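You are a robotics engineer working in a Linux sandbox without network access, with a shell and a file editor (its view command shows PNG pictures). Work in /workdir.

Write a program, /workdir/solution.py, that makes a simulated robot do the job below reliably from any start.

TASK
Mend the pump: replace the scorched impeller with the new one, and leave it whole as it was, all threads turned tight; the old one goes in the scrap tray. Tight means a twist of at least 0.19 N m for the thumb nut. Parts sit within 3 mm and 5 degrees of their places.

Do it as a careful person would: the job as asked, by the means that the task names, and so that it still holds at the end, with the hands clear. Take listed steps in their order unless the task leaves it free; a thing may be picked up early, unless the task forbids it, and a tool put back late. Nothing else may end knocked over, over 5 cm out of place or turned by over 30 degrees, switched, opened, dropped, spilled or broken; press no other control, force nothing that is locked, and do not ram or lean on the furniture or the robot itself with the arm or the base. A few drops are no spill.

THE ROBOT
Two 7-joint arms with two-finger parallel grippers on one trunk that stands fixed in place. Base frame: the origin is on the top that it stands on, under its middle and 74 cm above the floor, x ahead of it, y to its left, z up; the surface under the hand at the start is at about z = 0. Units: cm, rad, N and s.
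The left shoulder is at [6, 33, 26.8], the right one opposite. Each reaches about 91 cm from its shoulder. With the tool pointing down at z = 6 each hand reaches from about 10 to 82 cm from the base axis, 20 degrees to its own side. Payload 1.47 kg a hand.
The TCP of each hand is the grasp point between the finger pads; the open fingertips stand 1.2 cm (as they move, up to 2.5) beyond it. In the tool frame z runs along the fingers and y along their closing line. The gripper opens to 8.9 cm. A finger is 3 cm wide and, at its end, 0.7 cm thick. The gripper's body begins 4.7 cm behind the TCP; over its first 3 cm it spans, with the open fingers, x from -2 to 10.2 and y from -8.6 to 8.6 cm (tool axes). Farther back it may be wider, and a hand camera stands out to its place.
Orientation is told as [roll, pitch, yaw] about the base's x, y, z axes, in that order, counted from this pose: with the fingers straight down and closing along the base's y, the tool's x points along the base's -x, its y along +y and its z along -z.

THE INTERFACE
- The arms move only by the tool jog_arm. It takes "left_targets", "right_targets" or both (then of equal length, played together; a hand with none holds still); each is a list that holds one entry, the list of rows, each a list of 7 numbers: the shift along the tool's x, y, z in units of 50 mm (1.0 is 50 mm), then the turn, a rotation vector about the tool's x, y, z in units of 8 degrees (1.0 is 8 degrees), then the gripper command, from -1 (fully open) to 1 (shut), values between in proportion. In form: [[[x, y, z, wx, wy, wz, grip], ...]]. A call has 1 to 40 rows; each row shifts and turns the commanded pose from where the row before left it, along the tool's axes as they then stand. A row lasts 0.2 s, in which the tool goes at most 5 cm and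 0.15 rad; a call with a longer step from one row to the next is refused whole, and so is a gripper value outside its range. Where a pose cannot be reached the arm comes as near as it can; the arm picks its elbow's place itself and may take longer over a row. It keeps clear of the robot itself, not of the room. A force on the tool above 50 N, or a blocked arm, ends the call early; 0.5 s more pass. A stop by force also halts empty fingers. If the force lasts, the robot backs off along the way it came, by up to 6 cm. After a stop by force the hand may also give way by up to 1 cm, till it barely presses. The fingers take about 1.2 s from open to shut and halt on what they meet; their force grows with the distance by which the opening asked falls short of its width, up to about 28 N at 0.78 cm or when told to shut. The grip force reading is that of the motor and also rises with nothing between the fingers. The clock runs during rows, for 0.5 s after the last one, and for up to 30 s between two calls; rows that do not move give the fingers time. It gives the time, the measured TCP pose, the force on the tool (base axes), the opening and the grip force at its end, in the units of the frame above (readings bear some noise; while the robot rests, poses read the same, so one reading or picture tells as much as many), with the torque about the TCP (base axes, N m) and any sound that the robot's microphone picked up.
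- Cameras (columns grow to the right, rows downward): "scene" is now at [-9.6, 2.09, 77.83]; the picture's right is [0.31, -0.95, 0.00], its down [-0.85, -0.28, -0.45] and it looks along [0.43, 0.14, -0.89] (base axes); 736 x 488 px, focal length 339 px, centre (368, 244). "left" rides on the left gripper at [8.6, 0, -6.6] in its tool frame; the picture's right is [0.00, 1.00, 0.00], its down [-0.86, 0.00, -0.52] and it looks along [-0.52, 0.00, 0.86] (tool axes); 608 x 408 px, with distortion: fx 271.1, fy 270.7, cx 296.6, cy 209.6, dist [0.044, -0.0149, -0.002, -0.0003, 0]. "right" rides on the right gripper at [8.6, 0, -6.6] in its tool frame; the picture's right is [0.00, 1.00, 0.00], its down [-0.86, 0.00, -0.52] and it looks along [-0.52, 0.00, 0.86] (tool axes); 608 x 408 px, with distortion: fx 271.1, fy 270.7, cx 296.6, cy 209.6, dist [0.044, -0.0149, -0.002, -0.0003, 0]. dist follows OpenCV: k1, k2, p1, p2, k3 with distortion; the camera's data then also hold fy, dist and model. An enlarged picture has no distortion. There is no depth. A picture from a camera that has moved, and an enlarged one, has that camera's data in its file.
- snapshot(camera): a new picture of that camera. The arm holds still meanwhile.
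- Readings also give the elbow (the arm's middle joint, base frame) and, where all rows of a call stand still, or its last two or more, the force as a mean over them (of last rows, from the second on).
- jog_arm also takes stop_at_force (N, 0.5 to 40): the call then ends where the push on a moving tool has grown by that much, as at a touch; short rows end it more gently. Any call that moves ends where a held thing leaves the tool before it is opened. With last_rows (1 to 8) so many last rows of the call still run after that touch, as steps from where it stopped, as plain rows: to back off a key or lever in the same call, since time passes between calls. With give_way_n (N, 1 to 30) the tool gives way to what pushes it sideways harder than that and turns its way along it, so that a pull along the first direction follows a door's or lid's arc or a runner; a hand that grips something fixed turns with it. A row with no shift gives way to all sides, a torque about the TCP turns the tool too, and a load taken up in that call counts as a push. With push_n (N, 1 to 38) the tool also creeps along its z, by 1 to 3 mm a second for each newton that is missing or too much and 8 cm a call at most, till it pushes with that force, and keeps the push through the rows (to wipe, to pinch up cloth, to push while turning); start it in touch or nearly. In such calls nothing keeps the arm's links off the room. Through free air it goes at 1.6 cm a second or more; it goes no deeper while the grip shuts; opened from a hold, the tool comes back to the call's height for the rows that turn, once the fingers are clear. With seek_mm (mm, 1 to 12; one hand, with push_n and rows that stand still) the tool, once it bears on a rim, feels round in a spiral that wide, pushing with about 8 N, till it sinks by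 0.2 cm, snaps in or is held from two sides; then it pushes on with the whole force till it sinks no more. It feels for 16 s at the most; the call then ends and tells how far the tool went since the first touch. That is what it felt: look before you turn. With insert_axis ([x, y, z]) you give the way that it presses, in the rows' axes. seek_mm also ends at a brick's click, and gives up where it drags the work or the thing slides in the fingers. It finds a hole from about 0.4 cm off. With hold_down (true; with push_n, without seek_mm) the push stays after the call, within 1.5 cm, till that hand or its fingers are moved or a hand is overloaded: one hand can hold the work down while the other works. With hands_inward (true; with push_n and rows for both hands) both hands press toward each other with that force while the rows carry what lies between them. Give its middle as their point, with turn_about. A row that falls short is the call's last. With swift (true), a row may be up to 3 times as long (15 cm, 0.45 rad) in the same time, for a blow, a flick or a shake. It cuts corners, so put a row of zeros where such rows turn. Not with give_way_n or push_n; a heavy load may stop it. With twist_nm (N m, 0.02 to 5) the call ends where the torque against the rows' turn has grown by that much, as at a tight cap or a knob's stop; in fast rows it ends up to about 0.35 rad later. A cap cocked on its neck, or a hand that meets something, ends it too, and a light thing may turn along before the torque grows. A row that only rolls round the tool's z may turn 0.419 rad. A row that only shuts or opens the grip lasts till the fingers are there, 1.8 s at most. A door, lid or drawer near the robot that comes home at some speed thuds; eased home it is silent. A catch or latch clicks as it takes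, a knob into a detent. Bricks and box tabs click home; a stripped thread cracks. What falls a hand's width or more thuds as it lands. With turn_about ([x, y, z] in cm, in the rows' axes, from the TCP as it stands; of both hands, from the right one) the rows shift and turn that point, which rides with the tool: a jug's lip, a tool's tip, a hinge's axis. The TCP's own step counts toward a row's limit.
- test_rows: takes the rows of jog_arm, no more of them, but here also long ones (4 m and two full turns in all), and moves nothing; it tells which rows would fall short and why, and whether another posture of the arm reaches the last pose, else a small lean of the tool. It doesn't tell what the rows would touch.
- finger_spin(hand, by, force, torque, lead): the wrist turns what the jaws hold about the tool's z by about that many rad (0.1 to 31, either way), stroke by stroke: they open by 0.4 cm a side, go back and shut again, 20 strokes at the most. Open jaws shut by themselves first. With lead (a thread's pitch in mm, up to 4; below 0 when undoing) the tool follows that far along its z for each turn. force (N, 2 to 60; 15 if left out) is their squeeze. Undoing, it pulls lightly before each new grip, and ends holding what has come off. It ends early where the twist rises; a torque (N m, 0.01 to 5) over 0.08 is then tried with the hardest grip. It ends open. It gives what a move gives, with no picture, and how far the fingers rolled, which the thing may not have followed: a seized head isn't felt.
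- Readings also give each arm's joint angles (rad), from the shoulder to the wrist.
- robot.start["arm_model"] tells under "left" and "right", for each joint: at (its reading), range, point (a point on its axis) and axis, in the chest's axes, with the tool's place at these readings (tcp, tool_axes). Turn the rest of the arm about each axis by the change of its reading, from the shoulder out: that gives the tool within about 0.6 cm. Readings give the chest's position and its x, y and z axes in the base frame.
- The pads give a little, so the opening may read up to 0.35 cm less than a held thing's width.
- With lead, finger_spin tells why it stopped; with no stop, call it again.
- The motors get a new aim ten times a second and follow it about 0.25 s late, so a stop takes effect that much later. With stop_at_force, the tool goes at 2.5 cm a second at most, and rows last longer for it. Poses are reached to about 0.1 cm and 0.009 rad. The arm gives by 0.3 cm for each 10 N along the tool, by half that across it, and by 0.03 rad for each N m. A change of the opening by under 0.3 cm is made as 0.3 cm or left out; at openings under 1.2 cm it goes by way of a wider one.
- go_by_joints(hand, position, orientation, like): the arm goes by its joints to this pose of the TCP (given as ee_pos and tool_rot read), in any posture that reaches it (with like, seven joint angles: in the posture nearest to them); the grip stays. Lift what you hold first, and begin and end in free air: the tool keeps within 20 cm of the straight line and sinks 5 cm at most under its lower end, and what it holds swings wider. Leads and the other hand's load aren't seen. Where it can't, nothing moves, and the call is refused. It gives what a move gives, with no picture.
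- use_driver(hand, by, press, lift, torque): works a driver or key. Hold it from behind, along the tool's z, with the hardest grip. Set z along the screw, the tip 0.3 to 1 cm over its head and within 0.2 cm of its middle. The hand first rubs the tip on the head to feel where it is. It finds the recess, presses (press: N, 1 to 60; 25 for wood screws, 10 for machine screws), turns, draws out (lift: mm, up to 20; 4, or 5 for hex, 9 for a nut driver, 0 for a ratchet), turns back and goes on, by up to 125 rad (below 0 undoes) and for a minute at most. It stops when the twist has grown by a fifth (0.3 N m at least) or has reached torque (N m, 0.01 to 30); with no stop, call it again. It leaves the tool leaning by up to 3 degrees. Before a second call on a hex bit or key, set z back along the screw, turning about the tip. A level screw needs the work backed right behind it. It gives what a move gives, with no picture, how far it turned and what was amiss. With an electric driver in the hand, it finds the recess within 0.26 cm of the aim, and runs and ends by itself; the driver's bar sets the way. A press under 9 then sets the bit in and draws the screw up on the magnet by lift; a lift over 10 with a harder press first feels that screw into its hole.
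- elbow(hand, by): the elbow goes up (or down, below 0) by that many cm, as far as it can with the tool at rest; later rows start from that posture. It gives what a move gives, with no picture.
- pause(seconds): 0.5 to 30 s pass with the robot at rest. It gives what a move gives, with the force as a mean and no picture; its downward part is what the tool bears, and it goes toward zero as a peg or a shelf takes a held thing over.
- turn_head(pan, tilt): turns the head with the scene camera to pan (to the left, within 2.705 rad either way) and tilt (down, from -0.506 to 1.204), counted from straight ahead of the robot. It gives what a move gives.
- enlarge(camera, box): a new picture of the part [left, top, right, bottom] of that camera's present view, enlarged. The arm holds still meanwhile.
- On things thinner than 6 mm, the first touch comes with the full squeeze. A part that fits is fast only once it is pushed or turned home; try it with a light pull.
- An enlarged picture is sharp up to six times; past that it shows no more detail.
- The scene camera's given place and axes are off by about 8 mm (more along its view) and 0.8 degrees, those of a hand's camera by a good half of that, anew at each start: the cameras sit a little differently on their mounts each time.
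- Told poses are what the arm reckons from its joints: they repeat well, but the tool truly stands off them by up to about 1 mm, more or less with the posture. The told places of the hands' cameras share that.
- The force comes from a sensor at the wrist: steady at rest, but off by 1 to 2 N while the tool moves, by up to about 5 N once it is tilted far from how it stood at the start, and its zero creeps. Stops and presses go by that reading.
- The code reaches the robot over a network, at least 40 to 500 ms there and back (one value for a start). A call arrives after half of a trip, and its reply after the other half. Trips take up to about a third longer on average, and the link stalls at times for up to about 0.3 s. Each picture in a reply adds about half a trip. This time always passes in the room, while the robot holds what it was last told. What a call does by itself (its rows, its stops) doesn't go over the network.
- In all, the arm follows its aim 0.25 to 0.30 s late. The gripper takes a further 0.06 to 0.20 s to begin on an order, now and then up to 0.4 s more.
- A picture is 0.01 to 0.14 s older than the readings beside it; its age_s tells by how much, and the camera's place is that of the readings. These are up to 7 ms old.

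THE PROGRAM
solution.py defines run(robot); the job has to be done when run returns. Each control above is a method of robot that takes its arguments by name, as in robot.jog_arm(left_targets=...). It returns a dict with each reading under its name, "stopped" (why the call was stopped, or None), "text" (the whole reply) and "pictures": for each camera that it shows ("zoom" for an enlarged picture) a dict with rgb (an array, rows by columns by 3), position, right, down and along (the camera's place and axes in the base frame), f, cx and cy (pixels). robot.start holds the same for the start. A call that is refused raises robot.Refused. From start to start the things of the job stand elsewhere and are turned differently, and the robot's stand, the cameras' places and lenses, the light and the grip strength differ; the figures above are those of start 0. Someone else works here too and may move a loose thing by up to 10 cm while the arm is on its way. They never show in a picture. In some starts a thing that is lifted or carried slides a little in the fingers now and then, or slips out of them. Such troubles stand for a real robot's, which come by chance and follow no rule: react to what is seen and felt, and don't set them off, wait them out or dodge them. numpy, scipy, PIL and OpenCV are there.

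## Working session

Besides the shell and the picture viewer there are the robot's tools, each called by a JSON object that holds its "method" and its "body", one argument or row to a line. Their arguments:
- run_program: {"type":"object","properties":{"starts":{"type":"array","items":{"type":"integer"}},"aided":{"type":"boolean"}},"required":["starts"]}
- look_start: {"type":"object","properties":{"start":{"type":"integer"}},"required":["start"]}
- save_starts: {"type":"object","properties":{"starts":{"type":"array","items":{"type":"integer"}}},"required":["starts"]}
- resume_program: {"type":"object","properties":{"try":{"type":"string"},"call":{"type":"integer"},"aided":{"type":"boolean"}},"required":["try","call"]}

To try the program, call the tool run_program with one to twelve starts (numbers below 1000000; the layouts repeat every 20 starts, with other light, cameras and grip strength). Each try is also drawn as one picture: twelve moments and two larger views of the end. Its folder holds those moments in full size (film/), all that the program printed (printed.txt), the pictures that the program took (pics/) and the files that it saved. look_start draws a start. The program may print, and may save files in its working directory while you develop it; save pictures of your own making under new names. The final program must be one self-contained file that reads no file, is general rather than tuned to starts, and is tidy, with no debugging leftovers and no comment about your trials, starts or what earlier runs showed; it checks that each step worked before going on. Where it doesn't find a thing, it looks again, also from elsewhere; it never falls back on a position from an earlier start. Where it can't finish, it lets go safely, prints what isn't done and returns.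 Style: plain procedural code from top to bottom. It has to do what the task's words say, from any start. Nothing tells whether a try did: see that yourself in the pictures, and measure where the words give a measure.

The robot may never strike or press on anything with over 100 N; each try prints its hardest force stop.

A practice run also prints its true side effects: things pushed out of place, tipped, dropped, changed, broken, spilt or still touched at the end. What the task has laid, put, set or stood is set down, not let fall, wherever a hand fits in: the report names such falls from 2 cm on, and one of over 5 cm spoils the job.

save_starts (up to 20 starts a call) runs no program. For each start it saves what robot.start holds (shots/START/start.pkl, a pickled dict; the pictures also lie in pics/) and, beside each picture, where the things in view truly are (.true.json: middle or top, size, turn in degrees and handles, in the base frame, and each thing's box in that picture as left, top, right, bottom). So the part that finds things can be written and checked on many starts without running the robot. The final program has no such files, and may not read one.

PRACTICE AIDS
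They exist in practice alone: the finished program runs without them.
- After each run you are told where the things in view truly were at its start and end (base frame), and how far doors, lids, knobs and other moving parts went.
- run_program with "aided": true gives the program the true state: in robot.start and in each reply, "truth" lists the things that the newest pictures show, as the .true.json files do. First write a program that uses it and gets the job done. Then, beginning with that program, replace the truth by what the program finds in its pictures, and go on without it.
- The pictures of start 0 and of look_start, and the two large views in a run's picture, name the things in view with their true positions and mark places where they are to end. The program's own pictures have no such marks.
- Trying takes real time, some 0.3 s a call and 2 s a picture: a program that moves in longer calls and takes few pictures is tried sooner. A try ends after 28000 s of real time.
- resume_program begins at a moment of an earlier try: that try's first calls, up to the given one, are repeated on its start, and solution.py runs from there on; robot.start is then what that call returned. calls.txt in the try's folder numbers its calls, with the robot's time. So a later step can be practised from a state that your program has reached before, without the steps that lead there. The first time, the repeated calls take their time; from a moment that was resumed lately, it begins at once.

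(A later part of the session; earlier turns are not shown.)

```bash
cd /workdir/dev; cat src/50_parts.py
```

```text
# ---------------------------------------------------------------- finding, taking and setting down

def outline_of(job, part):
    studs = [nut.home - job.pump.place for nut in job.nuts] if part is job.cover else ()
    return part_points(part.kind, studs)


def look_at(job, hand, part, base, reach):
    return look(job, hand, at_height(base, base[2] + part.kind.height * 0.7), 2 * (part.kind.reach + reach) + 2)


def fit_standing(job, view, part, base, reach, upside_down=False):
    """The pose of the part as it stands within reach of base, and the share of its edges that are seen.
    To a camera whose mount isn't measured, it may seem to stand higher or lower."""
    kind, mount, keyed = part.kind, job.mount[view.camera], part is job.cover
    if upside_down:
        points = rings = ring_points([(0, 0, kind.height - z, radius) for radius, z, _ in [BORE] + kind.cylinders])
    else:
        points = outline_of(job, part)
        rings = ring_points([(0, 0, z, radius) for radius, z in kind.rings + [kind.cylinders[-1][:2]]])
    heights = (0,) if mount.any() else (-0.8, -0.4, 0, 0.4, 0.8)
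    pose = best_match(view, mount, rings, np.array([*base, 0.0]), reach, heights)
    if keyed:
        pose = best_match(view, mount, points[-3:], pose, 0.1, yaws=range(-180, 180))
    pose, share = fit_pose(job, view, points, pose, [0.5, 0.5, heights[-1], 3 * keyed])
    colour = colour_share(job, view, kind.colour, pose[:3] + [0, 0, kind.height], kind.radius * 0.7)
    trace("sight", part.name, "down" if upside_down else "", pose, share, colour)
    return np.array([*pose[:2], base[2], pose[3]]), share * (keyed or colour > 0.25)


def find_near(job, hand, part, base, reach):
    """Whether the part is within reach of base; if so, its place, yaw and tilt are noted.
    Its round edges tell when it stands; where they leave doubt, its silhouette decides."""
    kind, view = part.kind, look_at(job, hand, part, base, reach)
    fits = {tilt: fit_standing(job, view, part, base, reach, tilt > 0) for tilt in kind.tilts if tilt % 180 == 0}
    tilt = max(fits, key=lambda tilt: fits[tilt][1])
    pose, share = fits[tilt]
    shape = match_shape(job, view, kind, base) if share < 0.7 and kind is not COVER else None
    if shape is not None and shape[0] % 180:
        part.tilt, part.yaw, part.place = shape
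    elif share > (0.5 if shape is None else 0.4):
        part.tilt, part.yaw, part.place = tilt, pose[3], pose[:3] + [0, 0, tilt and kind.height - kind.waist]
    else:
        return False
    return True


def likely_places(job, part):
    """Where the part was last, then where views from ever farther off show something like it."""
    last = job.pump.place if part.place is None else part.place
    if part.place is not None:
        yield last
    nearby = (survey(job, hand) for hand in HANDS if apart(job.aim[hand][0], last) < 10)
    for view in itertools.chain(nearby, views_around(job)):
        places = [place for place in spot_part(job, view, part.kind)
                  if apart(place, job.pump.place) > 5.5
                  and all(apart(place, middle) > radius for middle, radius, _ in obstacles(job, part)[1:])]
        yield from sorted(places, key=lambda place: apart(place, last) > 12)[:2]


def hover(job, point, wanted):
    """Brings the wanted hand, or else the other one, high over a point. Gives that hand."""
    hand = wanted if 20 < polar(job, wanted, point)[0] < 72 else OTHER[wanted]
    rest(job, OTHER[hand])
    swing = present_swing(job, hand)
    for swing in (np.clip(swing, -150, 150), math.copysign(150, swing)):
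        poses = route(job, hand, at_height(point, 0), swing + polar(job, hand, point)[1] - 180)[:-1]
        if can_reach(job, hand, poses):
            break
    follow(job, hand, poses)
    if hand not in job.wood:
        survey(job, hand)
    return hand


def locate(job, part, wanted):
    """Finds a part on the bench from above and notes how it rests there."""
    for guess in likely_places(job, part):
        if min(polar(job, hand, guess)[0] for hand in HANDS) < 72:
            if find_near(job, hover(job, guess, wanted), part, at_height(guess, 0), 2.5):
                return
    raise Unfinished(f"the {part.name} was not found")


def ways_to_take(part):
    """Leans, each with the yaws that suit the part (None: any), the best first."""
    if part.tilt % 180 == 0:
        return [(lean, None) for lean in ((part.kind.tipping[0],) if part.tilt else ()) + LEANS]
    turns = ((0, 180), (90, -90), (45, -45, 135, -135))
    return [(part.kind.tipping[0], [part.yaw])] + [(lean, np.add(part.yaw, some)) for lean in LEANS for some in turns]


def approach(job, part, wanted):
    """Brings a hand close over a part on the bench, if possible the wanted one, upright. Gives that hand."""
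    base = at_height(part.place, 0)
    for hand, (lean, yaws) in itertools.product((wanted, OTHER[wanted]), ways_to_take(part)):
        if polar(job, hand, base)[0] > 80:
            continue
        rest(job, OTHER[hand])
        if lean:
            rest(job, hand)
        job.opening[hand] = min(part.kind.opening + (2.2 if part.tilt or hand == "left" else 0), FULL_OPENING)
        stations = [(base, part, 0, lean)]
        if part is job.cover and hand == "right" and not lean:
            stations.append((part.home, job.pump, -part.yaw, 0))
        yaw = choose_yaw(job, hand, part.kind, stations, yaws=yaws)
        if yaw is not None and get_to(job, hand, grasp_place(part.kind, base, tool_axes(yaw, lean)) + [0, 0, 6], yaw, lean):
            trace("approach", hand, yaw, lean, part.tilt)
            if hand not in job.wood:
                survey(job, hand)
            return hand
    raise Unfinished(f"no hand can get at the {part.name}")


def close_on(job, hand, part):
    """Goes down round the part and grips it; notes how it sits in the hand.
    One that has fallen over is taken with the fingertips just over the bench."""
    axes = job.aim[hand][1]
    place = grasp_place(part.kind, part.place, axes)
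    if part.tilt:
        place = part.place + (0.7 if part.kind is BUSH else 0) * axes[:, 0]
        place = place + (tip_depth(axes) + 0.25 - place[2]) / axes[2, 2] * axes[:, 2]
    move(job, hand, at_height(place, job.aim[hand][0][2]))
    stopped = move(job, hand, place, step=1, stop_at_force=5)
    if stopped:
        move(job, hand, job.aim[hand][0] + [0, 0, 0.25])
    near = not stopped or (part.where == "bench" and job.aim[hand][0][2] < place[2] + 0.7)
    width = set_fingers(job, hand, 0) if near else 0
    trace("grip", part.name, stopped and job.aim[hand][0][2] - place[2], width)
    if not (0.7 if part.tilt else part.kind.width - 0.6) < width < part.kind.width + 1.4:
        let_go(job, hand, part)
        return False
    place, axes = measured_pose(job, hand)
    part.offset = axes.T @ (part.place - place) * [1, 0, 1]
    part.turn, part.gripped_width = wrap(part.yaw - tool_angles(axes)[0]), width
    job.held = hand, part
    return True


def let_go(job, hand, part):
    """Opens the fingers and lifts them clear of the part."""
    job.held = None
    set_fingers(job, hand, part.kind.opening + (2 if part.tilt else 0))
    move(job, hand, job.aim[hand][0] + [0, 0, 6], step=2)


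def make_room(job, part):
    """Moves away the taller parts that stand close by this one."""
    for other in job.parts:
        if (other.where == "bench" and other.place is not None and other.kind.height > part.kind.height
                and apart(other.place, part.place) < other.kind.reach + part.kind.reach + 1):
            take_from_bench(job, other, "right")
            set_aside(job, "right", other, ["right"])


def stand_up(job, hand, part):
    """Tips the held part towards upright by leaning the hand over, and sets it down. If the hand
    couldn't take it the right way for that, it lays the part on a free spot where it can."""
    lean, (first, last) = tool_angles(job.aim[hand][1])[1], part.kind.tipping
    turn = part.turn if part.tilt % 180 else 0
    if abs(turn) < 15 and abs(lean - first) < 3:
        set_aside(job, hand, part, [hand], [(0, last)])
    else:
        set_aside(job, hand, part, {hand, "right"}, [(0, lean), (turn, first)])


def take_from_bench(job, part, wanted):
    """Ends with the part in the wanted hand, held upright; one that rests awkwardly is moved first."""
    for _ in range(10):
        locate(job, part, wanted)
        make_room(job, part)
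        hand, tilt = approach(job, part, wanted), part.tilt
        if not tilt and (not find_near(job, hand, part, part.place, 1.5) or part.tilt):
            continue
        if close_on(job, hand, part):
            move(job, hand, job.aim[hand][0] + [0, 0, 3], step=1.5)
            lean = tool_angles(job.aim[hand][1])[1]
            if tilt:
                stand_up(job, hand, part)
            elif hand != wanted or abs(lean) > 3:
                set_aside(job, hand, part, {hand, wanted}, [(0, lean)])
            else:
                return
    raise Unfinished(f"the {part.name} could not be picked up")


def set_down(job, hand, part, base, yaw, lean):
    """Lowers the held part till it touches, and lets go. False if it met something on the way."""
    axes = tool_axes(yaw, lean)
    place = base + [0, 0, part.kind.height - 0.3 if part.tilt else 0] - axes @ part.offset
    if (not get_to(job, hand, place + [0, 0, 6], yaw, lean)
            or move(job, hand, place + [0, 0, 1.3], step=1, stop_at_force=5)):
        return False
    lowest = tip_depth(axes) if part.tilt else place[2] - 0.6
    move(job, hand, at_height(place, lowest), step=0.1, stop_at_force=2)
    trace("set down", part.name, job.aim[hand][0][2] - place[2], job.aim[hand][0][2] - tip_depth(axes))
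    part.where, part.place = "bench", base
    let_go(job, hand, part)
    return True


def set_aside(job, hand, part, hands, holds=((0, 0),)):
    """Sets the held part on a free spot that these hands can reach, and sees that it is there.
    holds: the turn and lean of the hand that sets it down, then of one that is to take it again."""
    spots, lean = free_spots(job, part, hands), holds[0][1]
    for least_gap, spot in itertools.product((0.5, -1.0), spots):
        yaw = choose_yaw(job, hand, part.kind, [(spot, part, *hold) for hold in holds], least_gap)
        if yaw is not None and set_down(job, hand, part, spot, yaw, lean):
            if lean > 30:
                rest(job, hand)
            if not part.tilt and (lean > 30 or not find_near(job, hand, part, spot, 1.2)):
                locate(job, part, hand)
            return
    raise Unfinished(f"there is no room to set the {part.name} down")
```

```bash
cd /workdir/dev; cat src/60_pump.py src/70_run.py; cat tail.py mkdev.sh resume.sh
```

```text
# ---------------------------------------------------------------- work on the pump

def find_pump(job):
    """Finds the pump, then measures it and the right hand's camera from several sides."""
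    rest(job, "left")
    for view in views_around(job):
        found = spot_pump(job, view)
        if found is None:
            continue
        rest(job, "left")
        get_to(job, "right", at_height(found[0], 33), -90)
        close = spot_pump(job, survey(job, "right"))
        if close is None:
            continue
        middle, views = close[0], []
        for shift, yaw in (([0, 0, 27], -90), ([0, -6.5, 20], -90), ([5, 0, 19], -90),
                           ([0, 0, 18.5], -170), ([0, 0, 18.5], -255)):
            move(job, "right", middle + shift, tool_axes(yaw))
            views.append(look(job, "right", middle + [0, 0, 12], 20 if shift[2] > 25 else 14))
        values, share = fit_pump(job, views, *close)
        trace("pump", values, share)
        if share > 0.5:
            break
    else:
        raise Unfinished("the pump was not found")
    job.mount["right"] = values[:6]
    job.pump.place = at_height(values[6:8], 0)
    if view.camera == "scene":
        job.mount["scene"][:3] += view.axes.T @ (job.pump.place - found[0])
    for part in job.parts:
        part.home = at_height(job.pump.place, part.kind.seat)
    for nut, angle in zip(job.nuts, values[8:]):
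        nut.home = nut.home + STUD_RADIUS * heading(angle)
    for part in job.parts:
        part.place = part.home if part.where == "pump" else None
    for view in views:
        add_to_map(job, view)
    view = survey(job, "scene")
    job.tray.place, job.tray.yaw = spot_tray(job, view) or (None, 0)
    job.new.place = next(iter(spot_part(job, view, job.new.kind)), None)
    add_to_map(job, view)


def hover_over_home(job, part, yaw=None):
    if yaw is None:
        yaw = choose_yaw(job, "right", part.kind, [(part.home, job.pump, 0, 0)])
    if yaw is None or not get_to(job, "right", part.home + [0, 0, part.kind.grasp + 6], yaw):
        raise Unfinished(f"the {part.name}'s place on the pump is out of reach")


def is_home(job, part):
    """Seen at a slant from over its place, a part that sits too high seems shifted.
    A nut counts as home anywhere along its thread."""
    pose, share = fit_standing(job, look_at(job, "right", part, part.home, 1.0), part, part.home, 1.0)
    return share > 0.5 and apart(pose[:3], part.home) < (0.8 if part.kind is NUT else 0.25) and abs(pose[3]) < 4


def note_in_pump(job, part, fitted):
    part.where, part.place, part.yaw, part.tilt = "pump" if fitted else "bench", part.home, 0.0, 0
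    job.pump.kind = CLOSED_PUMP if job.cover.where == "pump" else OPEN_PUMP


def find_dropped(job):
    """Opens the empty hand and sees whether the part has dropped back into its place or elsewhere."""
    hand, part = job.held
    print(f"The {part.name} has slipped out of the hand.")
    place = job.aim[hand][0]
    let_go(job, hand, part)
    if hand == "right" and apart(place, part.home) < 3:
        hover_over_home(job, part)
        note_in_pump(job, part, is_home(job, part))
        if part.where == "pump":
            return
    part.where, part.place = "bench", at_height(place, 0)
    locate(job, part, hand)


def lift_off(job, part):
    """Draws the held part up off its shaft or studs."""
    top = at_height(job.aim["right"][0], part.kind.rim + part.kind.grasp + 1.2)
    for _ in range(3):
        if not move(job, "right", top, step=0.4, stop_at_force=12):
            note_in_pump(job, part, False)
            return True
        ease_sideways(job)
    return False


def force(job):
    return np.array(job.now["right_wrist_force"], float)


def ease_sideways(job):
    """Shifts the hand by as much as the side force bends the arm."""
    move(job, "right", job.aim["right"][0] + np.clip(0.015 * at_height(force(job), 0), -0.15, 0.15))


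def take_from_pump(job, part):
    rest(job, "left")
    job.opening["right"] = part.kind.opening
    for _ in range(3):
        hover_over_home(job, part)
        if is_home(job, part) and close_on(job, "right", part):
            if not lift_off(job, part):
                raise Unfinished(f"the {part.name} is stuck in the pump")
            return
    raise Unfinished(f"the {part.name} could not be taken off the pump")


def remove(job, part):
    """Takes a nut, the cover or the bush off the pump and stands it on the bench."""
    if part.where == "bench":
        take_from_bench(job, part, "right")
    elif part.kind is NUT:
        undo_nut(job, part)
    else:
        take_from_pump(job, part)
    set_aside(job, "right", part, ["right"])


def measure_hold(job, part):
    """Sees how far the part has slid down in the fingers, and how the cover is turned in them."""
    place, axes = measured_pose(job, "right")
    yaw = tool_angles(axes)[0]
    base, points = place + axes @ part.offset, outline_of(job, part)
    view = look(job, "right", base + [0, 0, part.kind.height * 0.6], 2 * part.kind.reach + 3)
    pose = best_match(view, job.mount["right"], points, np.array([*base, yaw + part.turn]), 0,
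                      heights=np.arange(-1.2, 0.21, 0.04))
    keyed = part is job.cover
    pose, share = fit_pose(job, view, points, pose, [0.05, 0.05, 0.3, 3 * keyed])
    trace("hold", part.name, axes.T @ (pose[:3] - base), wrap(pose[3] - yaw - part.turn), share)
    if share > 0.5:
        part.offset = part.offset + axes.T @ (pose[:3] - base) * [keyed, 0, 1]
        part.turn = pose[3] - yaw


def held_base(job, part):
    place, axes = measured_pose(job, "right")
    return place + axes @ part.offset


def aim_held(job, part, base, axes):
    """Brings the held part's underside to base, correcting by the measured pose."""
    move(job, "right", base - axes @ part.offset, axes, step=0.5, stop_at_force=5)
    error = at_height(base - held_base(job, part), 0)
    if np.linalg.norm(error) > 0.06:
        move(job, "right", job.aim["right"][0] + error)


def slide_on(job, part, yaw, depth):
    """Lowers the held part over its shaft or studs down to that height, feeling for the way in."""
    kind = part.kind
    if not get_to(job, "right", at_height(part.home, kind.rim + kind.grasp + 3), yaw):
        return False
    for x, y in FEEL_AROUND:
        measure_hold(job, part)
        axes = tool_axes(-part.turn if part is job.cover else yaw)
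        aim_held(job, part, at_height(part.home, kind.rim + 0.8) + axes @ [x, y, 0], axes)
        move(job, "right", job.aim["right"][0] - [0, 0, kind.rim + 1.3 - depth], step=0.1, stop_at_force=3)
        slack = 0.25
        trace("down", part.name, (x, y), at_height(held_base(job, part) - part.home, held_base(job, part)[2] - depth), force(job))
        if held_base(job, part)[2] > depth + slack:
            if "it sank" in (jog(job, "right", still_rows(job, "right", 10), push_n=6, seek_mm=3) or ""):
                slack = 0.5
            job.aim["right"] = measured_pose(job, "right")
            trace("seek", slack, at_height(held_base(job, part) - part.home, held_base(job, part)[2] - depth), force(job))
        base = held_base(job, part)
        if base[2] < depth + slack and apart(base, part.home) < 0.5:
            note_in_pump(job, part, True)
            return True
        if not lift_off(job, part):
            raise Unfinished(f"the {part.name} is stuck in the pump")
    return False


def refit(job, part):
    """Puts the new impeller, the bush or the cover into its place on the pump."""
    for _ in range(5):
        if part.where == "pump":
            return
        take_from_bench(job, part, "right")
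        yaw = -part.turn if part is job.cover else choose_yaw(job, "right", part.kind, [(part.home, job.pump, 0, 0)])
        if yaw is None or not slide_on(job, part, yaw, part.kind.seat):
            set_aside(job, "right", part, ["right"])
            continue
        let_go(job, "right", part)
        hover_over_home(job, part, yaw)
        note_in_pump(job, part, is_home(job, part))
    raise Unfinished(f"the {part.name} would not go into its place")


# ---------------------------------------------------------------- the thumb nuts

def stroke_range(job, nut):
    """The least and the most yaw of the widest arc through which the hand can turn this nut."""
    if nut.arc is None:
        job.opening["right"] = nut.kind.opening
        place = nut.home + [0, 0, nut.kind.grasp]
        first = polar(job, "right", place)[1] - 180 - MAX_SWING
        yaws = [yaw for yaw in first + np.arange(0, 2 * MAX_SWING + 1, 20)
                if clearance(job, place, tool_axes(yaw), nut.kind.opening, job.pump) > -1
                and can_reach(job, "right", route(job, "right", place, yaw))]
        arc = max(np.split(yaws, np.flatnonzero(np.diff(yaws) > 21) + 1), key=len)
        if len(arc) < 5:
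            raise Unfinished(f"the hand has no room to turn the {nut.name}")
        nut.arc = arc[0] + 8, arc[-1] - 8
        trace("arc", nut.name, nut.arc)
    return nut.arc


def roll_to(job, nut, yaw):
    """Rows that roll the hand over this nut to that yaw."""
    return roll_rows(job, "right", present_swing(job, "right") - swing_at(job, "right", nut.home, yaw))


def turn_nut(job, nut, yaw, **options):
    """Rolls the held nut to that yaw and counts how far it has risen on its thread."""
    swing = present_swing(job, "right")
    stopped = jog(job, "right", roll_to(job, nut, yaw), **options)
    nut.rise += THREAD_PITCH * (present_swing(job, "right") - swing) / 360
    return stopped


def regrip(job, nut, yaw):
    """Lets go of the nut, rolls back to that yaw and grips again.
    Gives the wrist's upward force and twist with nothing held."""
    job.opening["right"] = nut.kind.opening
    place = nut.home + [0, 0, nut.kind.grasp + np.clip(nut.rise, 0, THREAD_START - nut.kind.seat)]
    upright = rows_through(job, "right", [(place, tool_axes(tool_angles(job.aim["right"][1])[0]))])
    jog(job, "right", still_rows(job, "right", 1) + upright + roll_to(job, nut, yaw))
    unloaded = force(job)[2], job.now["right_torque"][2]
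    set_fingers(job, "right", 0)
    return unloaded


def turn_slowly(job, unloaded, limit, angle):
    """Turns the held nut in small steps, by that angle at most, till its twist at rest reaches
    the limit. Gives the twists felt."""
    twists = [0.0, 0.0]
    for _ in range(0, int(angle), 3):
        jog(job, "right", roll_rows(job, "right", 3) + still_rows(job, "right", 1))
        twists.append(job.now["right_torque"][2] - unloaded)
        if twists[-1] >= limit:
            break
    trace("twists", np.array(twists[2:]))
    return twists


def is_on_thread(job, unloaded):
    """Tries the held nut with a light pull."""
    place, axes = job.aim["right"]
    pull = rows_through(job, "right", [(place + [0, 0, 0.45], axes)], step=0.25)
    jog(job, "right", pull + still_rows(job, "right", 2))
    trace("pull", force(job), unloaded)
    if force(job)[2] - unloaded > -3.5:
        return False
    move(job, "right", place)
    return True


def grip_nut(job, nut, yaw):
    """Takes hold of a nut on its stud. Gives the wrist's upward force and twist with nothing held."""
    job.opening["right"] = nut.kind.opening
    for _ in range(3):
        hover_over_home(job, nut, yaw)
        unloaded = force(job)[2], job.now["right_torque"][2]
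        if close_on(job, "right", nut):
            return unloaded
    raise Unfinished(f"the {nut.name} could not be gripped")


def undo_nut(job, nut):
    """Ends with the nut in the hand, clear of its stud."""
    rest(job, "left")
    least, most = stroke_range(job, nut)
    unloaded = grip_nut(job, nut, (least + most) / 2)[0]
    for _ in range(int(14 * 360 / (most - least))):
        turn_nut(job, nut, most)
        if not is_on_thread(job, unloaded) and lift_off(job, nut):
            trace("undone", nut.name, nut.rise)
            nut.offset = np.array([0, 0, nut.kind.grasp])
            return
        unloaded = regrip(job, nut, least)[0]
    raise Unfinished(f"the {nut.name} does not come off")


def start_nut(job, nut, yaw):
    """Ends with the nut in the hand, resting on the start of its thread."""
    for _ in range(5):
        take_from_bench(job, nut, "right")
        if slide_on(job, nut, yaw, THREAD_START):
            move(job, "right", job.aim["right"][0] - [0, 0, 0.1])
            nut.rise = THREAD_START - nut.kind.seat
            return
        set_aside(job, "right", nut, ["right"])
    raise Unfinished(f"the {nut.name} would not go onto its stud")


def gets_snug(job, nut):
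    """Turns the held nut down, stroke by stroke, till it bears on something."""
    least, most = stroke_range(job, nut)
    for _ in range(int(14 * 360 / (most - least))):
        stopped = turn_nut(job, nut, least, twist_nm=SNUG)
        trace("stroke", nut.rise, force(job), job.now["right_torque"], stopped and stopped[:50])
        unloaded = regrip(job, nut, most)[1]
        if stopped and turn_slowly(job, unloaded, SNUG, 24)[-1] >= SNUG:
            return True
    return False


def run_nut_down(job, nut):
    """A nut that gets snug before it has gone most of its thread is taken off and started anew."""
    yaw = np.mean(stroke_range(job, nut))
    for _ in range(3):
        if nut.where == "pump":
            grip_nut(job, nut, yaw)
        else:
            start_nut(job, nut, yaw)
        snug = gets_snug(job, nut)
        let_go(job, "right", nut)
        trace("snug", snug, nut.rise)
        if snug and nut.rise < 0.27:
            return
        remove(job, nut)
    raise Unfinished(f"the {nut.name} does not run down onto the cover")


def tighten_nut(job, nut):
    """Turns the nut till the wrist feels that it is tight."""
    least, most = stroke_range(job, nut)
    for _ in range(4):
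        unloaded = grip_nut(job, nut, (least + most) / 2)[1]
        twists = turn_slowly(job, unloaded, TIGHT, min((most - least) / 2, 90))
        let_go(job, "right", nut)
        if twists[-1] >= TIGHT or sorted(twists)[-2] >= TIGHT_ENOUGH:
            print(f"The {nut.name} is tight at {max(twists):.2f} N m.")
            return
    raise Unfinished(f"the {nut.name} does not get tight")


# ---------------------------------------------------------------- the scrap tray

def find_tray(job):
    for view in views_around(job):
        found = spot_tray(job, view)
        if found is not None:
            job.tray.place, job.tray.yaw = found
            add_to_map(job, view)
            return
    raise Unfinished("the scrap tray was not found")


def way_into_tray(job, hand):
    """A place on the tray's floor, with a yaw and a lean, that this hand can reach; or None."""
    corners = [job.tray.place + 2.2 * heading(job.tray.yaw + turn) for turn in (45, 135, 225, 315)]
    handiest = min(corners, key=lambda corner: abs(polar(job, hand, corner)[0] - 45))
    for base, lean in ((job.tray.place, 0), (handiest, 0), (handiest, 15)):
        base = at_height(base, TRAY.floor)
        yaw = choose_yaw(job, hand, job.old.kind, [(base, job.tray, 0, lean)])
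        if yaw is not None:
            return base, yaw, lean
    return None


def scrap(job, part):
    """Lays the old impeller in the tray; what the right hand can't reach, the left one takes over."""
    if job.tray.place is None:
        find_tray(job)
    if part.where == "pump":
        take_from_pump(job, part)
    for _ in range(6):
        if job.held is None:
            take_from_bench(job, part, "right" if polar(job, "right", job.tray.place)[0] < 60 else "left")
        hand = job.held[0]
        way = way_into_tray(job, hand)
        if way is None:
            set_aside(job, hand, part, HANDS)
            take_from_bench(job, part, OTHER[hand])
            continue
        base, yaw, lean = way
        follow(job, hand, route(job, hand, base, yaw, lean)[:-1])
        view = survey(job, hand)
        trace("tray", hand, way, colour_share(job, view, "gold", base, 2.5))
        if colour_share(job, view, "gold", base, 2.5) < 0.8:
            find_tray(job)
            rest(job, OTHER[hand])
        elif set_down(job, hand, part, base, yaw, lean) and lies_in_tray(job, hand, part):
            part.where = "tray"
            return
    raise Unfinished("the old impeller could not be laid in the tray")


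def lies_in_tray(job, hand, part):
    move(job, hand, at_height(job.aim[hand][0], TRAVEL_HEIGHT))
    view = survey(job, hand)
    tray, places = spot_tray(job, view), spot_part(job, view, part.kind, ground="gold")
    trace("in tray", tray, places)
    return any(apart(place, (tray or [job.tray.place])[0]) < 5.5 for place in places)


# ---------------------------------------------------------------- the job

def new_part(name, kind, where):
    """where: pump, bench or tray. place: its underside's middle, or its waist if it has fallen over.
    offset, turn and gripped_width tell how it sits in the hand; arc and rise are a nut's."""
    return SimpleNamespace(name=name, kind=kind, where=where, place=None, yaw=0.0, tilt=0, home=None,
                           offset=None, turn=0.0, gripped_width=0.0, arc=None, rise=0.0)


def new_job(robot):
    job = SimpleNamespace(
        robot=robot, now=dict(robot.start), held=None, bumps=0, wood={},
        bare=np.zeros(BENCH.shape[:2], bool), room=np.zeros(BENCH.shape[:2], np.float32),
        mount={camera: np.zeros(6) for camera in (*HANDS, "scene")},
        pump=SimpleNamespace(place=None, kind=CLOSED_PUMP), tray=SimpleNamespace(place=None, yaw=0.0, kind=TRAY),
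        nuts=[new_part(f"{order} thumb nut", NUT, "pump") for order in ("first", "second", "third")],
        cover=new_part("cover", COVER, "pump"), bush=new_part("thrust bush", BUSH, "pump"),
        old=new_part("old impeller", OLD_IMPELLER, "pump"), new=new_part("new impeller", NEW_IMPELLER, "bench"))
    job.parts = [*job.nuts, job.cover, job.bush, job.old, job.new]
    models = robot.start["arm_model"]
    job.first_pose = {hand: measured_pose(job, hand) for hand in HANDS}
    job.first_view = {camera: make_view(camera, picture) for camera, picture in robot.start["pictures"].items()}
    job.aim = dict(job.first_pose)
    job.opening = {hand: FULL_OPENING for hand in HANDS}
    job.shoulder = {hand: np.array(models[hand]["point"][0][:2], float) for hand in HANDS}
    job.wrist_sense = {hand: np.sign(models[hand]["axis"][6][2]) for hand in HANDS}
    return job


def carry_out(job, step, *parts):
    """Does a step. After a slip it finds the part and takes the step up again."""
    for _ in range(6):
        try:
            return step(job, *parts)
        except Slipped:
            find_dropped(job)
    raise Unfinished("the part keeps slipping out of the hand")


def clear_hands(job):
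    """Lets go of what a hand still holds, on the pump or on the bench, and moves both arms away."""
    if job.held:
        hand, part = job.held
        try:
            if part.where == "bench":
                set_aside(job, hand, part, [hand])
        except (Unfinished, Slipped, job.robot.Refused):
            if job.held:
                job.held = None
                move(job, hand, at_height(job.aim[hand][0], 2), step=0.5, stop_at_force=3)
        let_go(job, hand, part)
    for hand in HANDS:
        try:
            rest(job, hand)
        except job.robot.Refused as refusal:
            print(f"The {hand} arm stays where it is: {refusal}")


def list_steps(job):
    return [("find the pump", find_pump),
            *[(f"take off the {part.name}", remove, part) for part in (*job.nuts, job.cover, job.bush)],
            ("lay the old impeller in the scrap tray", scrap, job.old),
            *[(f"fit the {part.name}", refit, part) for part in (job.new, job.bush, job.cover)],
            *[(f"run the {nut.name} down", run_nut_down, nut) for nut in job.nuts],
            *[(f"tighten the {nut.name}", tighten_nut, nut) for nut in job.nuts]]


def run(robot):
    job = new_job(robot)
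    steps = list_steps(job)
    for index, (_, step, *parts) in enumerate(steps):
        try:
            carry_out(job, step, *parts)
        except (Unfinished, robot.Refused) as trouble:
            print(f"Stopped: {trouble}. Not done: " + "; ".join(name for name, *_ in steps[index:]) + ".")
            break
    else:
        print("The pump is mended and the old impeller lies in the scrap tray.")
    clear_hands(job)


# ---- development only
import zlib, base64, builtins, pickle, re, traceback
np.set_printoptions(precision=2, suppress=True, linewidth=250)
_J = {}
def trace(*a):
    job = _J.get('job')
    with open('log.txt', 'a') as f:
        builtins.print(f"[{_J.get('n',0)} {job.now['time']:.0f}s]" if job else '', *[round(x, 2) if isinstance(x, float) else x for x in a], file=f)
def print(*a):
    trace('PRINT', *a)
    if not re.search('is tight at', a[0]): builtins.print(*[str(x)[:160] for x in a])
_call = call
def call(job, control, **k):
    _J['n'] = _J.get('n', 0) + 1
    r = _call(job, control, **k)
    if r.get('stopped') and not re.search('by as much as was asked|torque grew|it sank', r['stopped']): trace('STOP', r['stopped'][:200])
    for l in r.get('text', '').split('\n'):
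        if re.search('sound|thud|crack|click|heard|short', l): trace('TEXT', l[:200])
    return r
_can = can_reach
def can_reach(*a):
    _J['t'] = _J.get('t', 0) + 1; _J['n'] = _J.get('n', 0) + 1
    return _can(*a)
_new_job = new_job
def new_job(robot):
    if 'RESUME' in globals():
        d = pickle.loads(zlib.decompress(base64.b64decode(RESUME[1]))); _J['n'] = d.pop('n')
        _J['job'] = SimpleNamespace(robot=robot, **d)
        for part in d['parts']:
            part.kind = next(k for k in (NUT, COVER, BUSH, NEW_IMPELLER, OLD_IMPELLER) if k.colour == part.kind.colour and k.seat == part.kind.seat)
            for k, v in vars(new_part('', NUT, '')).items():
                if not hasattr(part, k): setattr(part, k, v)
        d['tray'].kind = TRAY; d['pump'].kind = CLOSED_PUMP if d['cover'].where == 'pump' else OPEN_PUMP; _J['job'].bumps = 0
    else: _J['job'] = _new_job(robot)
    return _J['job']
_list = list_steps
def list_steps(job):
    def w(i, name, f):
        def g(job, *p):
            trace('=====', i, name, 'tests', _J.get('t', 0))
            d = {k: v for k, v in vars(job).items() if k != 'robot'}
            d['now'] = {k: v for k, v in job.now.items() if k != 'pictures'}; d['n'] = _J.get('n', 0)
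            d['first_view'] = {c: SimpleNamespace(**{**vars(v), 'rgb': np.zeros(v.rgb.shape[:2], bool)}) for c, v in job.first_view.items()}
            again = _J.setdefault('again', {}); again[i] = again.get(i, -1) + 1
            open(f'state{i}' + 'r' * again[i] + '.pkl', 'wb').write(zlib.compress(pickle.dumps(d)))
            try: return f(job, *p)
            except (Unfinished, Slipped, job.robot.Refused): raise
            except Exception: trace(traceback.format_exc()); raise
        return g
    return [(n, w(i, n, f), *p) for i, (n, f, *p) in enumerate(_list(job))][RESUME[0] if 'RESUME' in globals() else 0:globals().get('UNTIL', 99)]
_look = look
def look(*a):
    v = _look(*a); _J['pic'] = _J['n']; return v
_fd = find_dropped
def find_dropped(job):
    trace('SLIP at', job.aim[job.held[0]][0], 'width', job.now[job.held[0] + '_width'])
    d = {k: v for k, v in vars(job).items() if k != 'robot'}
    d['now'] = {k: v for k, v in job.now.items() if k != 'pictures'}; d['n'] = _J.get('n', 0)
    d['first_view'] = {c: SimpleNamespace(**{**vars(v), 'rgb': np.zeros(v.rgb.shape[:2], bool)}) for c, v in job.first_view.items()}
    open(f'stateslip{d["n"]}.pkl', 'wb').write(zlib.compress(pickle.dumps(d)))
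    part = job.held[1]
    _fd(job)
    trace('FOUND', part.name, part.where, part.place, part.tilt)
#!/bin/sh
cd /workdir; cat dev/src/*.py dev/tail.py $1 > solution.py; python -c "import solution" && wc -l solution.py
#!/bin/sh
# resume.sh rundir step [until]
cd /workdir; python - "$@" <<'P' > /tmp/res.py
import sys,base64,zlib,pickle
b=open(f'/workdir/runs/{sys.argv[1]}/state{sys.argv[2]}.pkl','rb').read()
print(f'RESUME=({sys.argv[2]},{base64.b64encode(b)!r})')
if len(sys.argv)>3: print('UNTIL='+sys.argv[3])
print('resume at call',pickle.loads(zlib.decompress(b))['n'],file=sys.stderr)
P
dev/mkdev.sh /tmp/res.py
```

```bash
cd /workdir; dev/L 037_start201 200 | tail -40; ls runs/037_start201/pics | tail -30; cat dev/pics.py; cat dev/offl.py; cat dev/L
```

```text
[207 327s] set down second nut -0.01 2.12
[210 330s] sight second nut [38.74 -3.73 -0. -0. ] 0.81 1.0
[210 330s] sight second nut down [39.17 -4.46 0. -0. ] 0.21 0.6
[210 330s] ===== 3 take off the third nut tests 48
[231 342s] grip third nut None 2.48
[274 436s] set down third nut -0.18 1.92
[277 439s] sight third nut [ 22.08 -11.22 0. -0. ] 0.69 1.0
[277 439s] sight third nut down [ 22.91 -10.78 0. 0. ] 0.19 0.56
[277 439s] shape 0.94 (0, 0, array([ 22.09, -11.22, 2.6 ]))
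[277 439s] ===== 4 take off the cover tests 66
[280 442s] sight cover [23.45 8.05 9. -0. ] 0.72 0.44
[283 448s] grip cover None 2.88
[287 453s] STOP stopped in row 6 (right hand): the held thing left the tool; the commanded pose is now the measured one
[287 453s] SLIP at [30.07 -3.86 18.29] width 0.0
[287 453s] PRINT The cover has slipped out of the hand.
[292 457s] sight cover [ 29.6 -1.42 -0. 164.97] 0.28 0.76
[296 460s] sight cover [ 31.74 -0.58 -0. 103.51] 0.28 0.78
[303 477s] sight cover [ 53.51 42.73 -0.81 -56.69] 0.08 0.0
[310 493s] sight cover [ 31.76 -0.95 0. 133.87] 0.3 0.76
[316 509s] sight cover [ 56.02 45.95 0.08 -138.69] 0.18 0.4
[325 526s] sight cover [31.73 -0.95 -0. 17.91] 0.3 0.75
[331 541s] sight cover [55.51 40.53 -1.07 83.09] 0.08 0.0
[340 561s] sight cover [ 30.43 -0.81 -0. 166.11] 0.27 0.85
[343 563s] sight cover [19.76 5.5 0. 58.91] 0.22 0.64
[349 574s] sight cover [ 31.76 -0.92 -0. 133.67] 0.3 0.72
[355 593s] sight cover [54.98 22.81 0.68 62.93] 0.22 0.94
[363 608s] sight cover [ 56.25 45.29 0.12 -54.51] 0.18 0.42
[369 628s] TEXT right hand out of reach, approached as far as the arm can: row 28 (row 28: the arm would meet the other arm; short by 3.6 cm and 0.087 rad)
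[370 628s] sight cover [ -0.63 34.2 -0. -94.27] 0.14 0.71
[380 658s] sight cover [ 30.71 -1.03 0. 105.37] 0.26 0.83
[386 674s] sight cover [ 57.14 45.28 0.8 -164.89] 0.17 0.4
[392 681s] sight cover [ 55.55 23.06 1.06 -66.72] 0.26 0.96
[395 684s] sight cover [ 58.04 46.07 0.75 -58.08] 0.15 0.28
[404 708s] sight cover [ 30.65 -0.42 -0. -129.42] 0.26 0.85
[407 710s] sight cover [ 27.44 -4. 0. 135. ] 0.13 0.36
[417 737s] sight cover [31.82 -1. 0. -2.13] 0.23 0.78
[420 739s] sight cover [29.3 3.8 -0. 71.07] 0.18 0.42
[426 747s] sight cover [ 31.75 -0.94 0. 133.92] 0.3 0.76
[432 762s] sight cover [ 56.4 45.99 0.37 -175.72] 0.21 0.42
[432 762s] PRINT Stopped: the cover was not found. Not done: take off the cover; take off the thrust bush; lay the old impeller in the scrap tray; fit the new impeller; fit the thrust bush; fit the co
423_zoom.json
423_zoom.png
428_zoom.json
428_zoom.png
434_zoom.json
434_zoom.png
437_zoom.json
437_zoom.png
441_zoom.json
441_zoom.png
444_zoom.json
444_zoom.png
447_zoom.json
447_zoom.png
453_zoom.json
453_zoom.png
456_zoom.json
456_zoom.png
461_zoom.json
461_zoom.png
467_zoom.json
467_zoom.png
470_zoom.json
470_zoom.png
473_zoom.json
473_zoom.png
476_zoom.json
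476_zoom.png
483_zoom.json
483_zoom.png
# pics.py cols scale run:call,call ... -> /tmp/a.png
import sys,glob,cv2,numpy as np
def files(run):
    d=glob.glob(f'/workdir/runs/{run}*')[0]
    calls=[int(l.split()[0]) for l in open(d+'/calls.txt') if 'enlarge' in l]
    fs=sorted(glob.glob(d+'/pics/*_zoom.png'),key=lambda f:int(f.split('/')[-1].split('_')[0]))
    return dict(zip(calls[-len(fs):],fs))
if __name__=='__main__':
    cols,sc=int(sys.argv[1]),float(sys.argv[2]); ims=[]
    for a in sys.argv[3:]:
        run,cs=a.split(':'); F=files(run)
        for c in cs.split(','):
            k=min(F,key=lambda k:abs(k-int(c)))
            im=cv2.resize(cv2.imread(F[k]),(int(608*sc),int(408*sc)),interpolation=cv2.INTER_AREA)
            cv2.putText(im,f'{run[-3:]}:{k}',(3,14),0,0.5,(0,255,255),1); ims.append(im)
    while len(ims)%cols: ims.append(ims[0]*0)
    cv2.imwrite('/tmp/a.png',np.vstack([np.hstack(ims[i:i+cols]) for i in range(0,len(ims),cols)]))
import sys,glob,json,types,pickle,time,numpy as np,cv2
src=''.join(open(f).read() for f in sorted(glob.glob('/workdir/dev/src/*.py')))
exec(compile(src,'main','exec'))
def ld(f,camera):
    d=json.load(open(f[:-4]+'.json')); d['rgb']=cv2.imread(f)[:,:,::-1].copy(); v=make_view(camera,d); v.file=f; return v
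def newjob(): return SimpleNamespace(mount={c:np.zeros(6) for c in ('scene','left','right')},wood={})
def truths(s):
    T={}
    for f in glob.glob(f'/workdir/shots/{s%20}/**/*.true.json',recursive=True):
        j=json.load(open(f))
        for t in (j if isinstance(j,list) else j.get('things',j.get('truth',[]))): T[t['name']]=t
    return T
def draw(v,px,col=(0,255,0),im=None):
    im=v.rgb.astype(np.uint8).copy() if im is None else im
    for u,w in px.reshape(-1,2):
        if abs(u)<5000 and abs(w)<5000: cv2.circle(im,(int(round(u*16)),int(round(w*16))),10,col,-1,cv2.LINE_AA,4)
    return im
def sheet(ims,cols,out='/tmp/a.png',sc=1):
    ims=[cv2.resize(i,(int(608*sc),int(410*sc)),interpolation=cv2.INTER_AREA) for i in ims]
    while len(ims)%cols: ims.append(np.zeros_like(ims[0]))
    cv2.imwrite(out,np.vstack([np.hstack(ims[i:i+cols]) for i in range(0,len(ims),cols)])[:,:,::-1])
import zlib
def state(run,i):
    d=glob.glob(f'/workdir/runs/{run}*')[0]; return SimpleNamespace(**pickle.loads(zlib.decompress(open(f'{d}/state{i}.pkl','rb').read())))
def pic(run,n,camera='right'): return ld(glob.glob(f'/workdir/runs/{run}*/pics/{n:03d}_zoom.png')[0],camera)
def trace(*a): print(*a)
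np.set_printoptions(precision=2,suppress=True,linewidth=200)
sys.path.insert(0,'/workdir/dev'); from pics import files
def at(run,c,camera='right'): return ld(files(run)[c],camera)
#!/bin/sh
grep -v -E '\] (pull|arc|undone|stroke|twists) ' /workdir/runs/$1*/log.txt | sed -E 's/ +/ /g; s/thumb //; s/np.float64//g' | cut -c1-${2:-140}
```

```bash
cd /workdir; python dev/pics.py 3 0.8 037_start201:292,296,310
```

```text
(no output)
```

View /tmp/a.png

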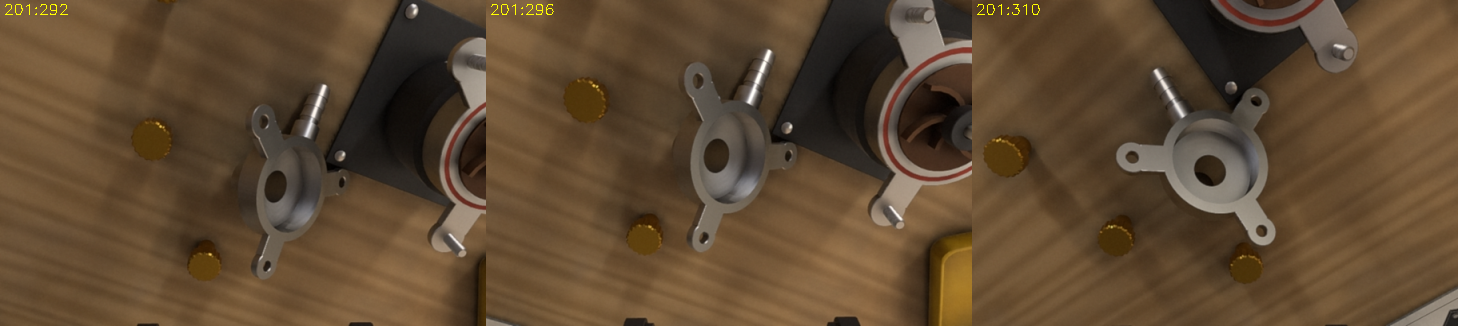

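```bash
cd /workdir; ls runs | wc -l; ls runs/037_start304; for d in runs/0[2-3]*; do grep -H -E "SLIP|FOUND|left the tool" $d/log.txt 2>/dev/null | sed -E 's#runs/##; s#/log.txt##; s/ +/ /g; s/thumb //' | grep -v STOP | cut -c1-120; done | tail -70
```

```text
96
calls.txt
film
film.png
log.txt
pics
printed.txt
solution.py
state0.pkl
state1.pkl
state2.pkl
state3.pkl
state4.pkl
state5.pkl
state6.pkl
stateslip309.pkl
035_start201:[145 235s] SLIP at [30.55 1.72 22.97] width 0.0
035_start201:[156 242s] FOUND second nut bench [33.23 -5.92 1.25] True
035_start209:[362 645s] SLIP at [27.09 -0.47 20.64] width 0.0
035_start209:[372 652s] FOUND first nut bench [27.13 -3.6 0. ] False
035_start209:[382 670s] SLIP at [27.23 -2.79 20.48] width 0.0
035_start209:[387 674s] FOUND first nut bench [27.25 -3.47 0. ] False
035_start209:[396 685s] SLIP at [27.31 -3.53 7.6 ] width 2.38
035_start209:[401 690s] FOUND first nut bench [27.19 -3.6 0. ] False
035_start307:[234 430s] SLIP at [35.41 -0.53 5.32] width 2.96
035_start307:[239 435s] FOUND cover bench [35.33 -0.34 0. ] False
035_start314:[246 416s] SLIP at [40.1 -8.77 22.94] width 0.0
037_start201:[145 235s] SLIP at [38.79 -3.81 13.69] width 0.0
037_start201:[154 242s] FOUND second nut bench [35.64 3.08 1.22] 90
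037_start201:[187 301s] SLIP at [ 22.35 -11.16 8.34] width 0.0
037_start201:[192 305s] FOUND second nut bench [ 22.37 -11.27 0. ] 0
037_start201:[287 453s] SLIP at [30.07 -3.86 18.29] width 0.0
037_start304:[309 556s] SLIP at [33.97 41.34 34.59] width 2.92
037_start307:[423 848s] SLIP at [28.01 -6.49 19.74] width 0.0
037_start307:[432 856s] FOUND third nut bench [28.75 -9.2 0. ] 0
037_start314:[352 590s] SLIP at [ 41.99 -10.75 18.29] width 0.0
037_start314:[361 596s] FOUND first nut bench [45.13 -5.86 0.7 ] 180
```

```bash
cd /workdir; ls runs | awk -F_ '{print $1}' | uniq -c | tr '\n' ' '; echo; grep -l "left the tool" runs/*/log.txt | sed -E 's#runs/##; s#/log.txt##' | tr '\n' ' '; echo; dev/L 037_start304 170 | tail -32
```

```text
      1 002       1 003       1 004       1 005       1 006       1 007       1 008       1 009       1 010       1 011       1 012       1 013       1 014      10 015      12 016       1 017      11 018       1 019       2 020       1 021       1 022       1 023       1 024       1 025       1 026       1 027       1 028       1 029       1 030       1 031       1 032       1 033      12 034      12 035       1 036       8 037 
034_start203 034_start205 034_start212 035_start201 035_start209 035_start314 037_start201 037_start304 037_start307 037_start314 
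[265 461s] set down thrust bush -0.01 0.28
[268 464s] sight thrust bush [31.96 7.46 -0. -0. ] 0.97 0.99
[268 464s] ===== 6 lay the old impeller in the scrap tray tests 58
[281 490s] sight old impeller [23.53 22.99 6.55 -0. ] 0.79 0.9
[284 496s] grip old impeller None 4.88
[290 512s] set down old impeller -0.02 2.39
[293 515s] sight old impeller [39.68 -7.79 0. 0. ] 0.94 1.0
[293 515s] sight old impeller down [39.7 -7.79 -0. -0. ] 0.56 1.0
[300 538s] sight old impeller [39.22 -7.95 0.33 0. ] 0.86 1.0
[300 538s] sight old impeller down [39.25 -7.93 0.24 0. ] 0.53 0.99
[302 541s] approach left 24.05 0 0
[303 541s] sight old impeller [39.25 -7.82 0.14 0. ] 0.9 0.97
[303 541s] sight old impeller down [40.13 -7.41 -1.29 0. ] 0.51 0.99
[306 548s] grip old impeller None 4.85
[309 556s] STOP stopped in row 25 (left hand): the held thing left the tool; the commanded pose is now the measured one
[309 556s] TEXT heard: thud
[309 556s] SLIP at [33.97 41.34 34.59] width 2.92
[309 556s] PRINT The old impeller has slipped out of the hand.
[314 561s] sight old impeller [34.12 41.95 1.03 0. ] 0.01 0.0
[314 561s] sight old impeller down [35.48 39.77 -0.97 0. ] 0.05 0.0
[314 561s] shape 0.78 None
[318 565s] sight old impeller [41.6 69.69 -0.16 0. ] 0.26 0.83
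[318 565s] sight old impeller down [41.95 69.4 -1.32 -0. ] 0.36 0.82
[318 565s] shape 0.78 None
[321 572s] sight old impeller [-11.28 52.74 0.01 -0. ] 0.06 0.93
[321 572s] sight old impeller down [-11.74 52.75 -0.53 0. ] 0.08 0.96
[321 572s] shape 0.78 None
[326 587s] TEXT left hand out of reach, approached as far as the arm can: row 19 (row 19: the arm would meet the other arm; short by 1.1 cm and 0.017 rad)
[327 587s] sight old impeller [ 19.58 -30.39 0.98 -0. ] 0.24 0.93
[327 587s] sight old impeller down [ 19.73 -30.13 1.8 -0. ] 0.19 0.93
[327 587s] shape 0.78 None
[330 589s] TEXT left hand out of reach, approached as far as the arm can: row 1 (row 1: the arm would meet the other arm; short by 0.0 cm and 0.122 rad)
```

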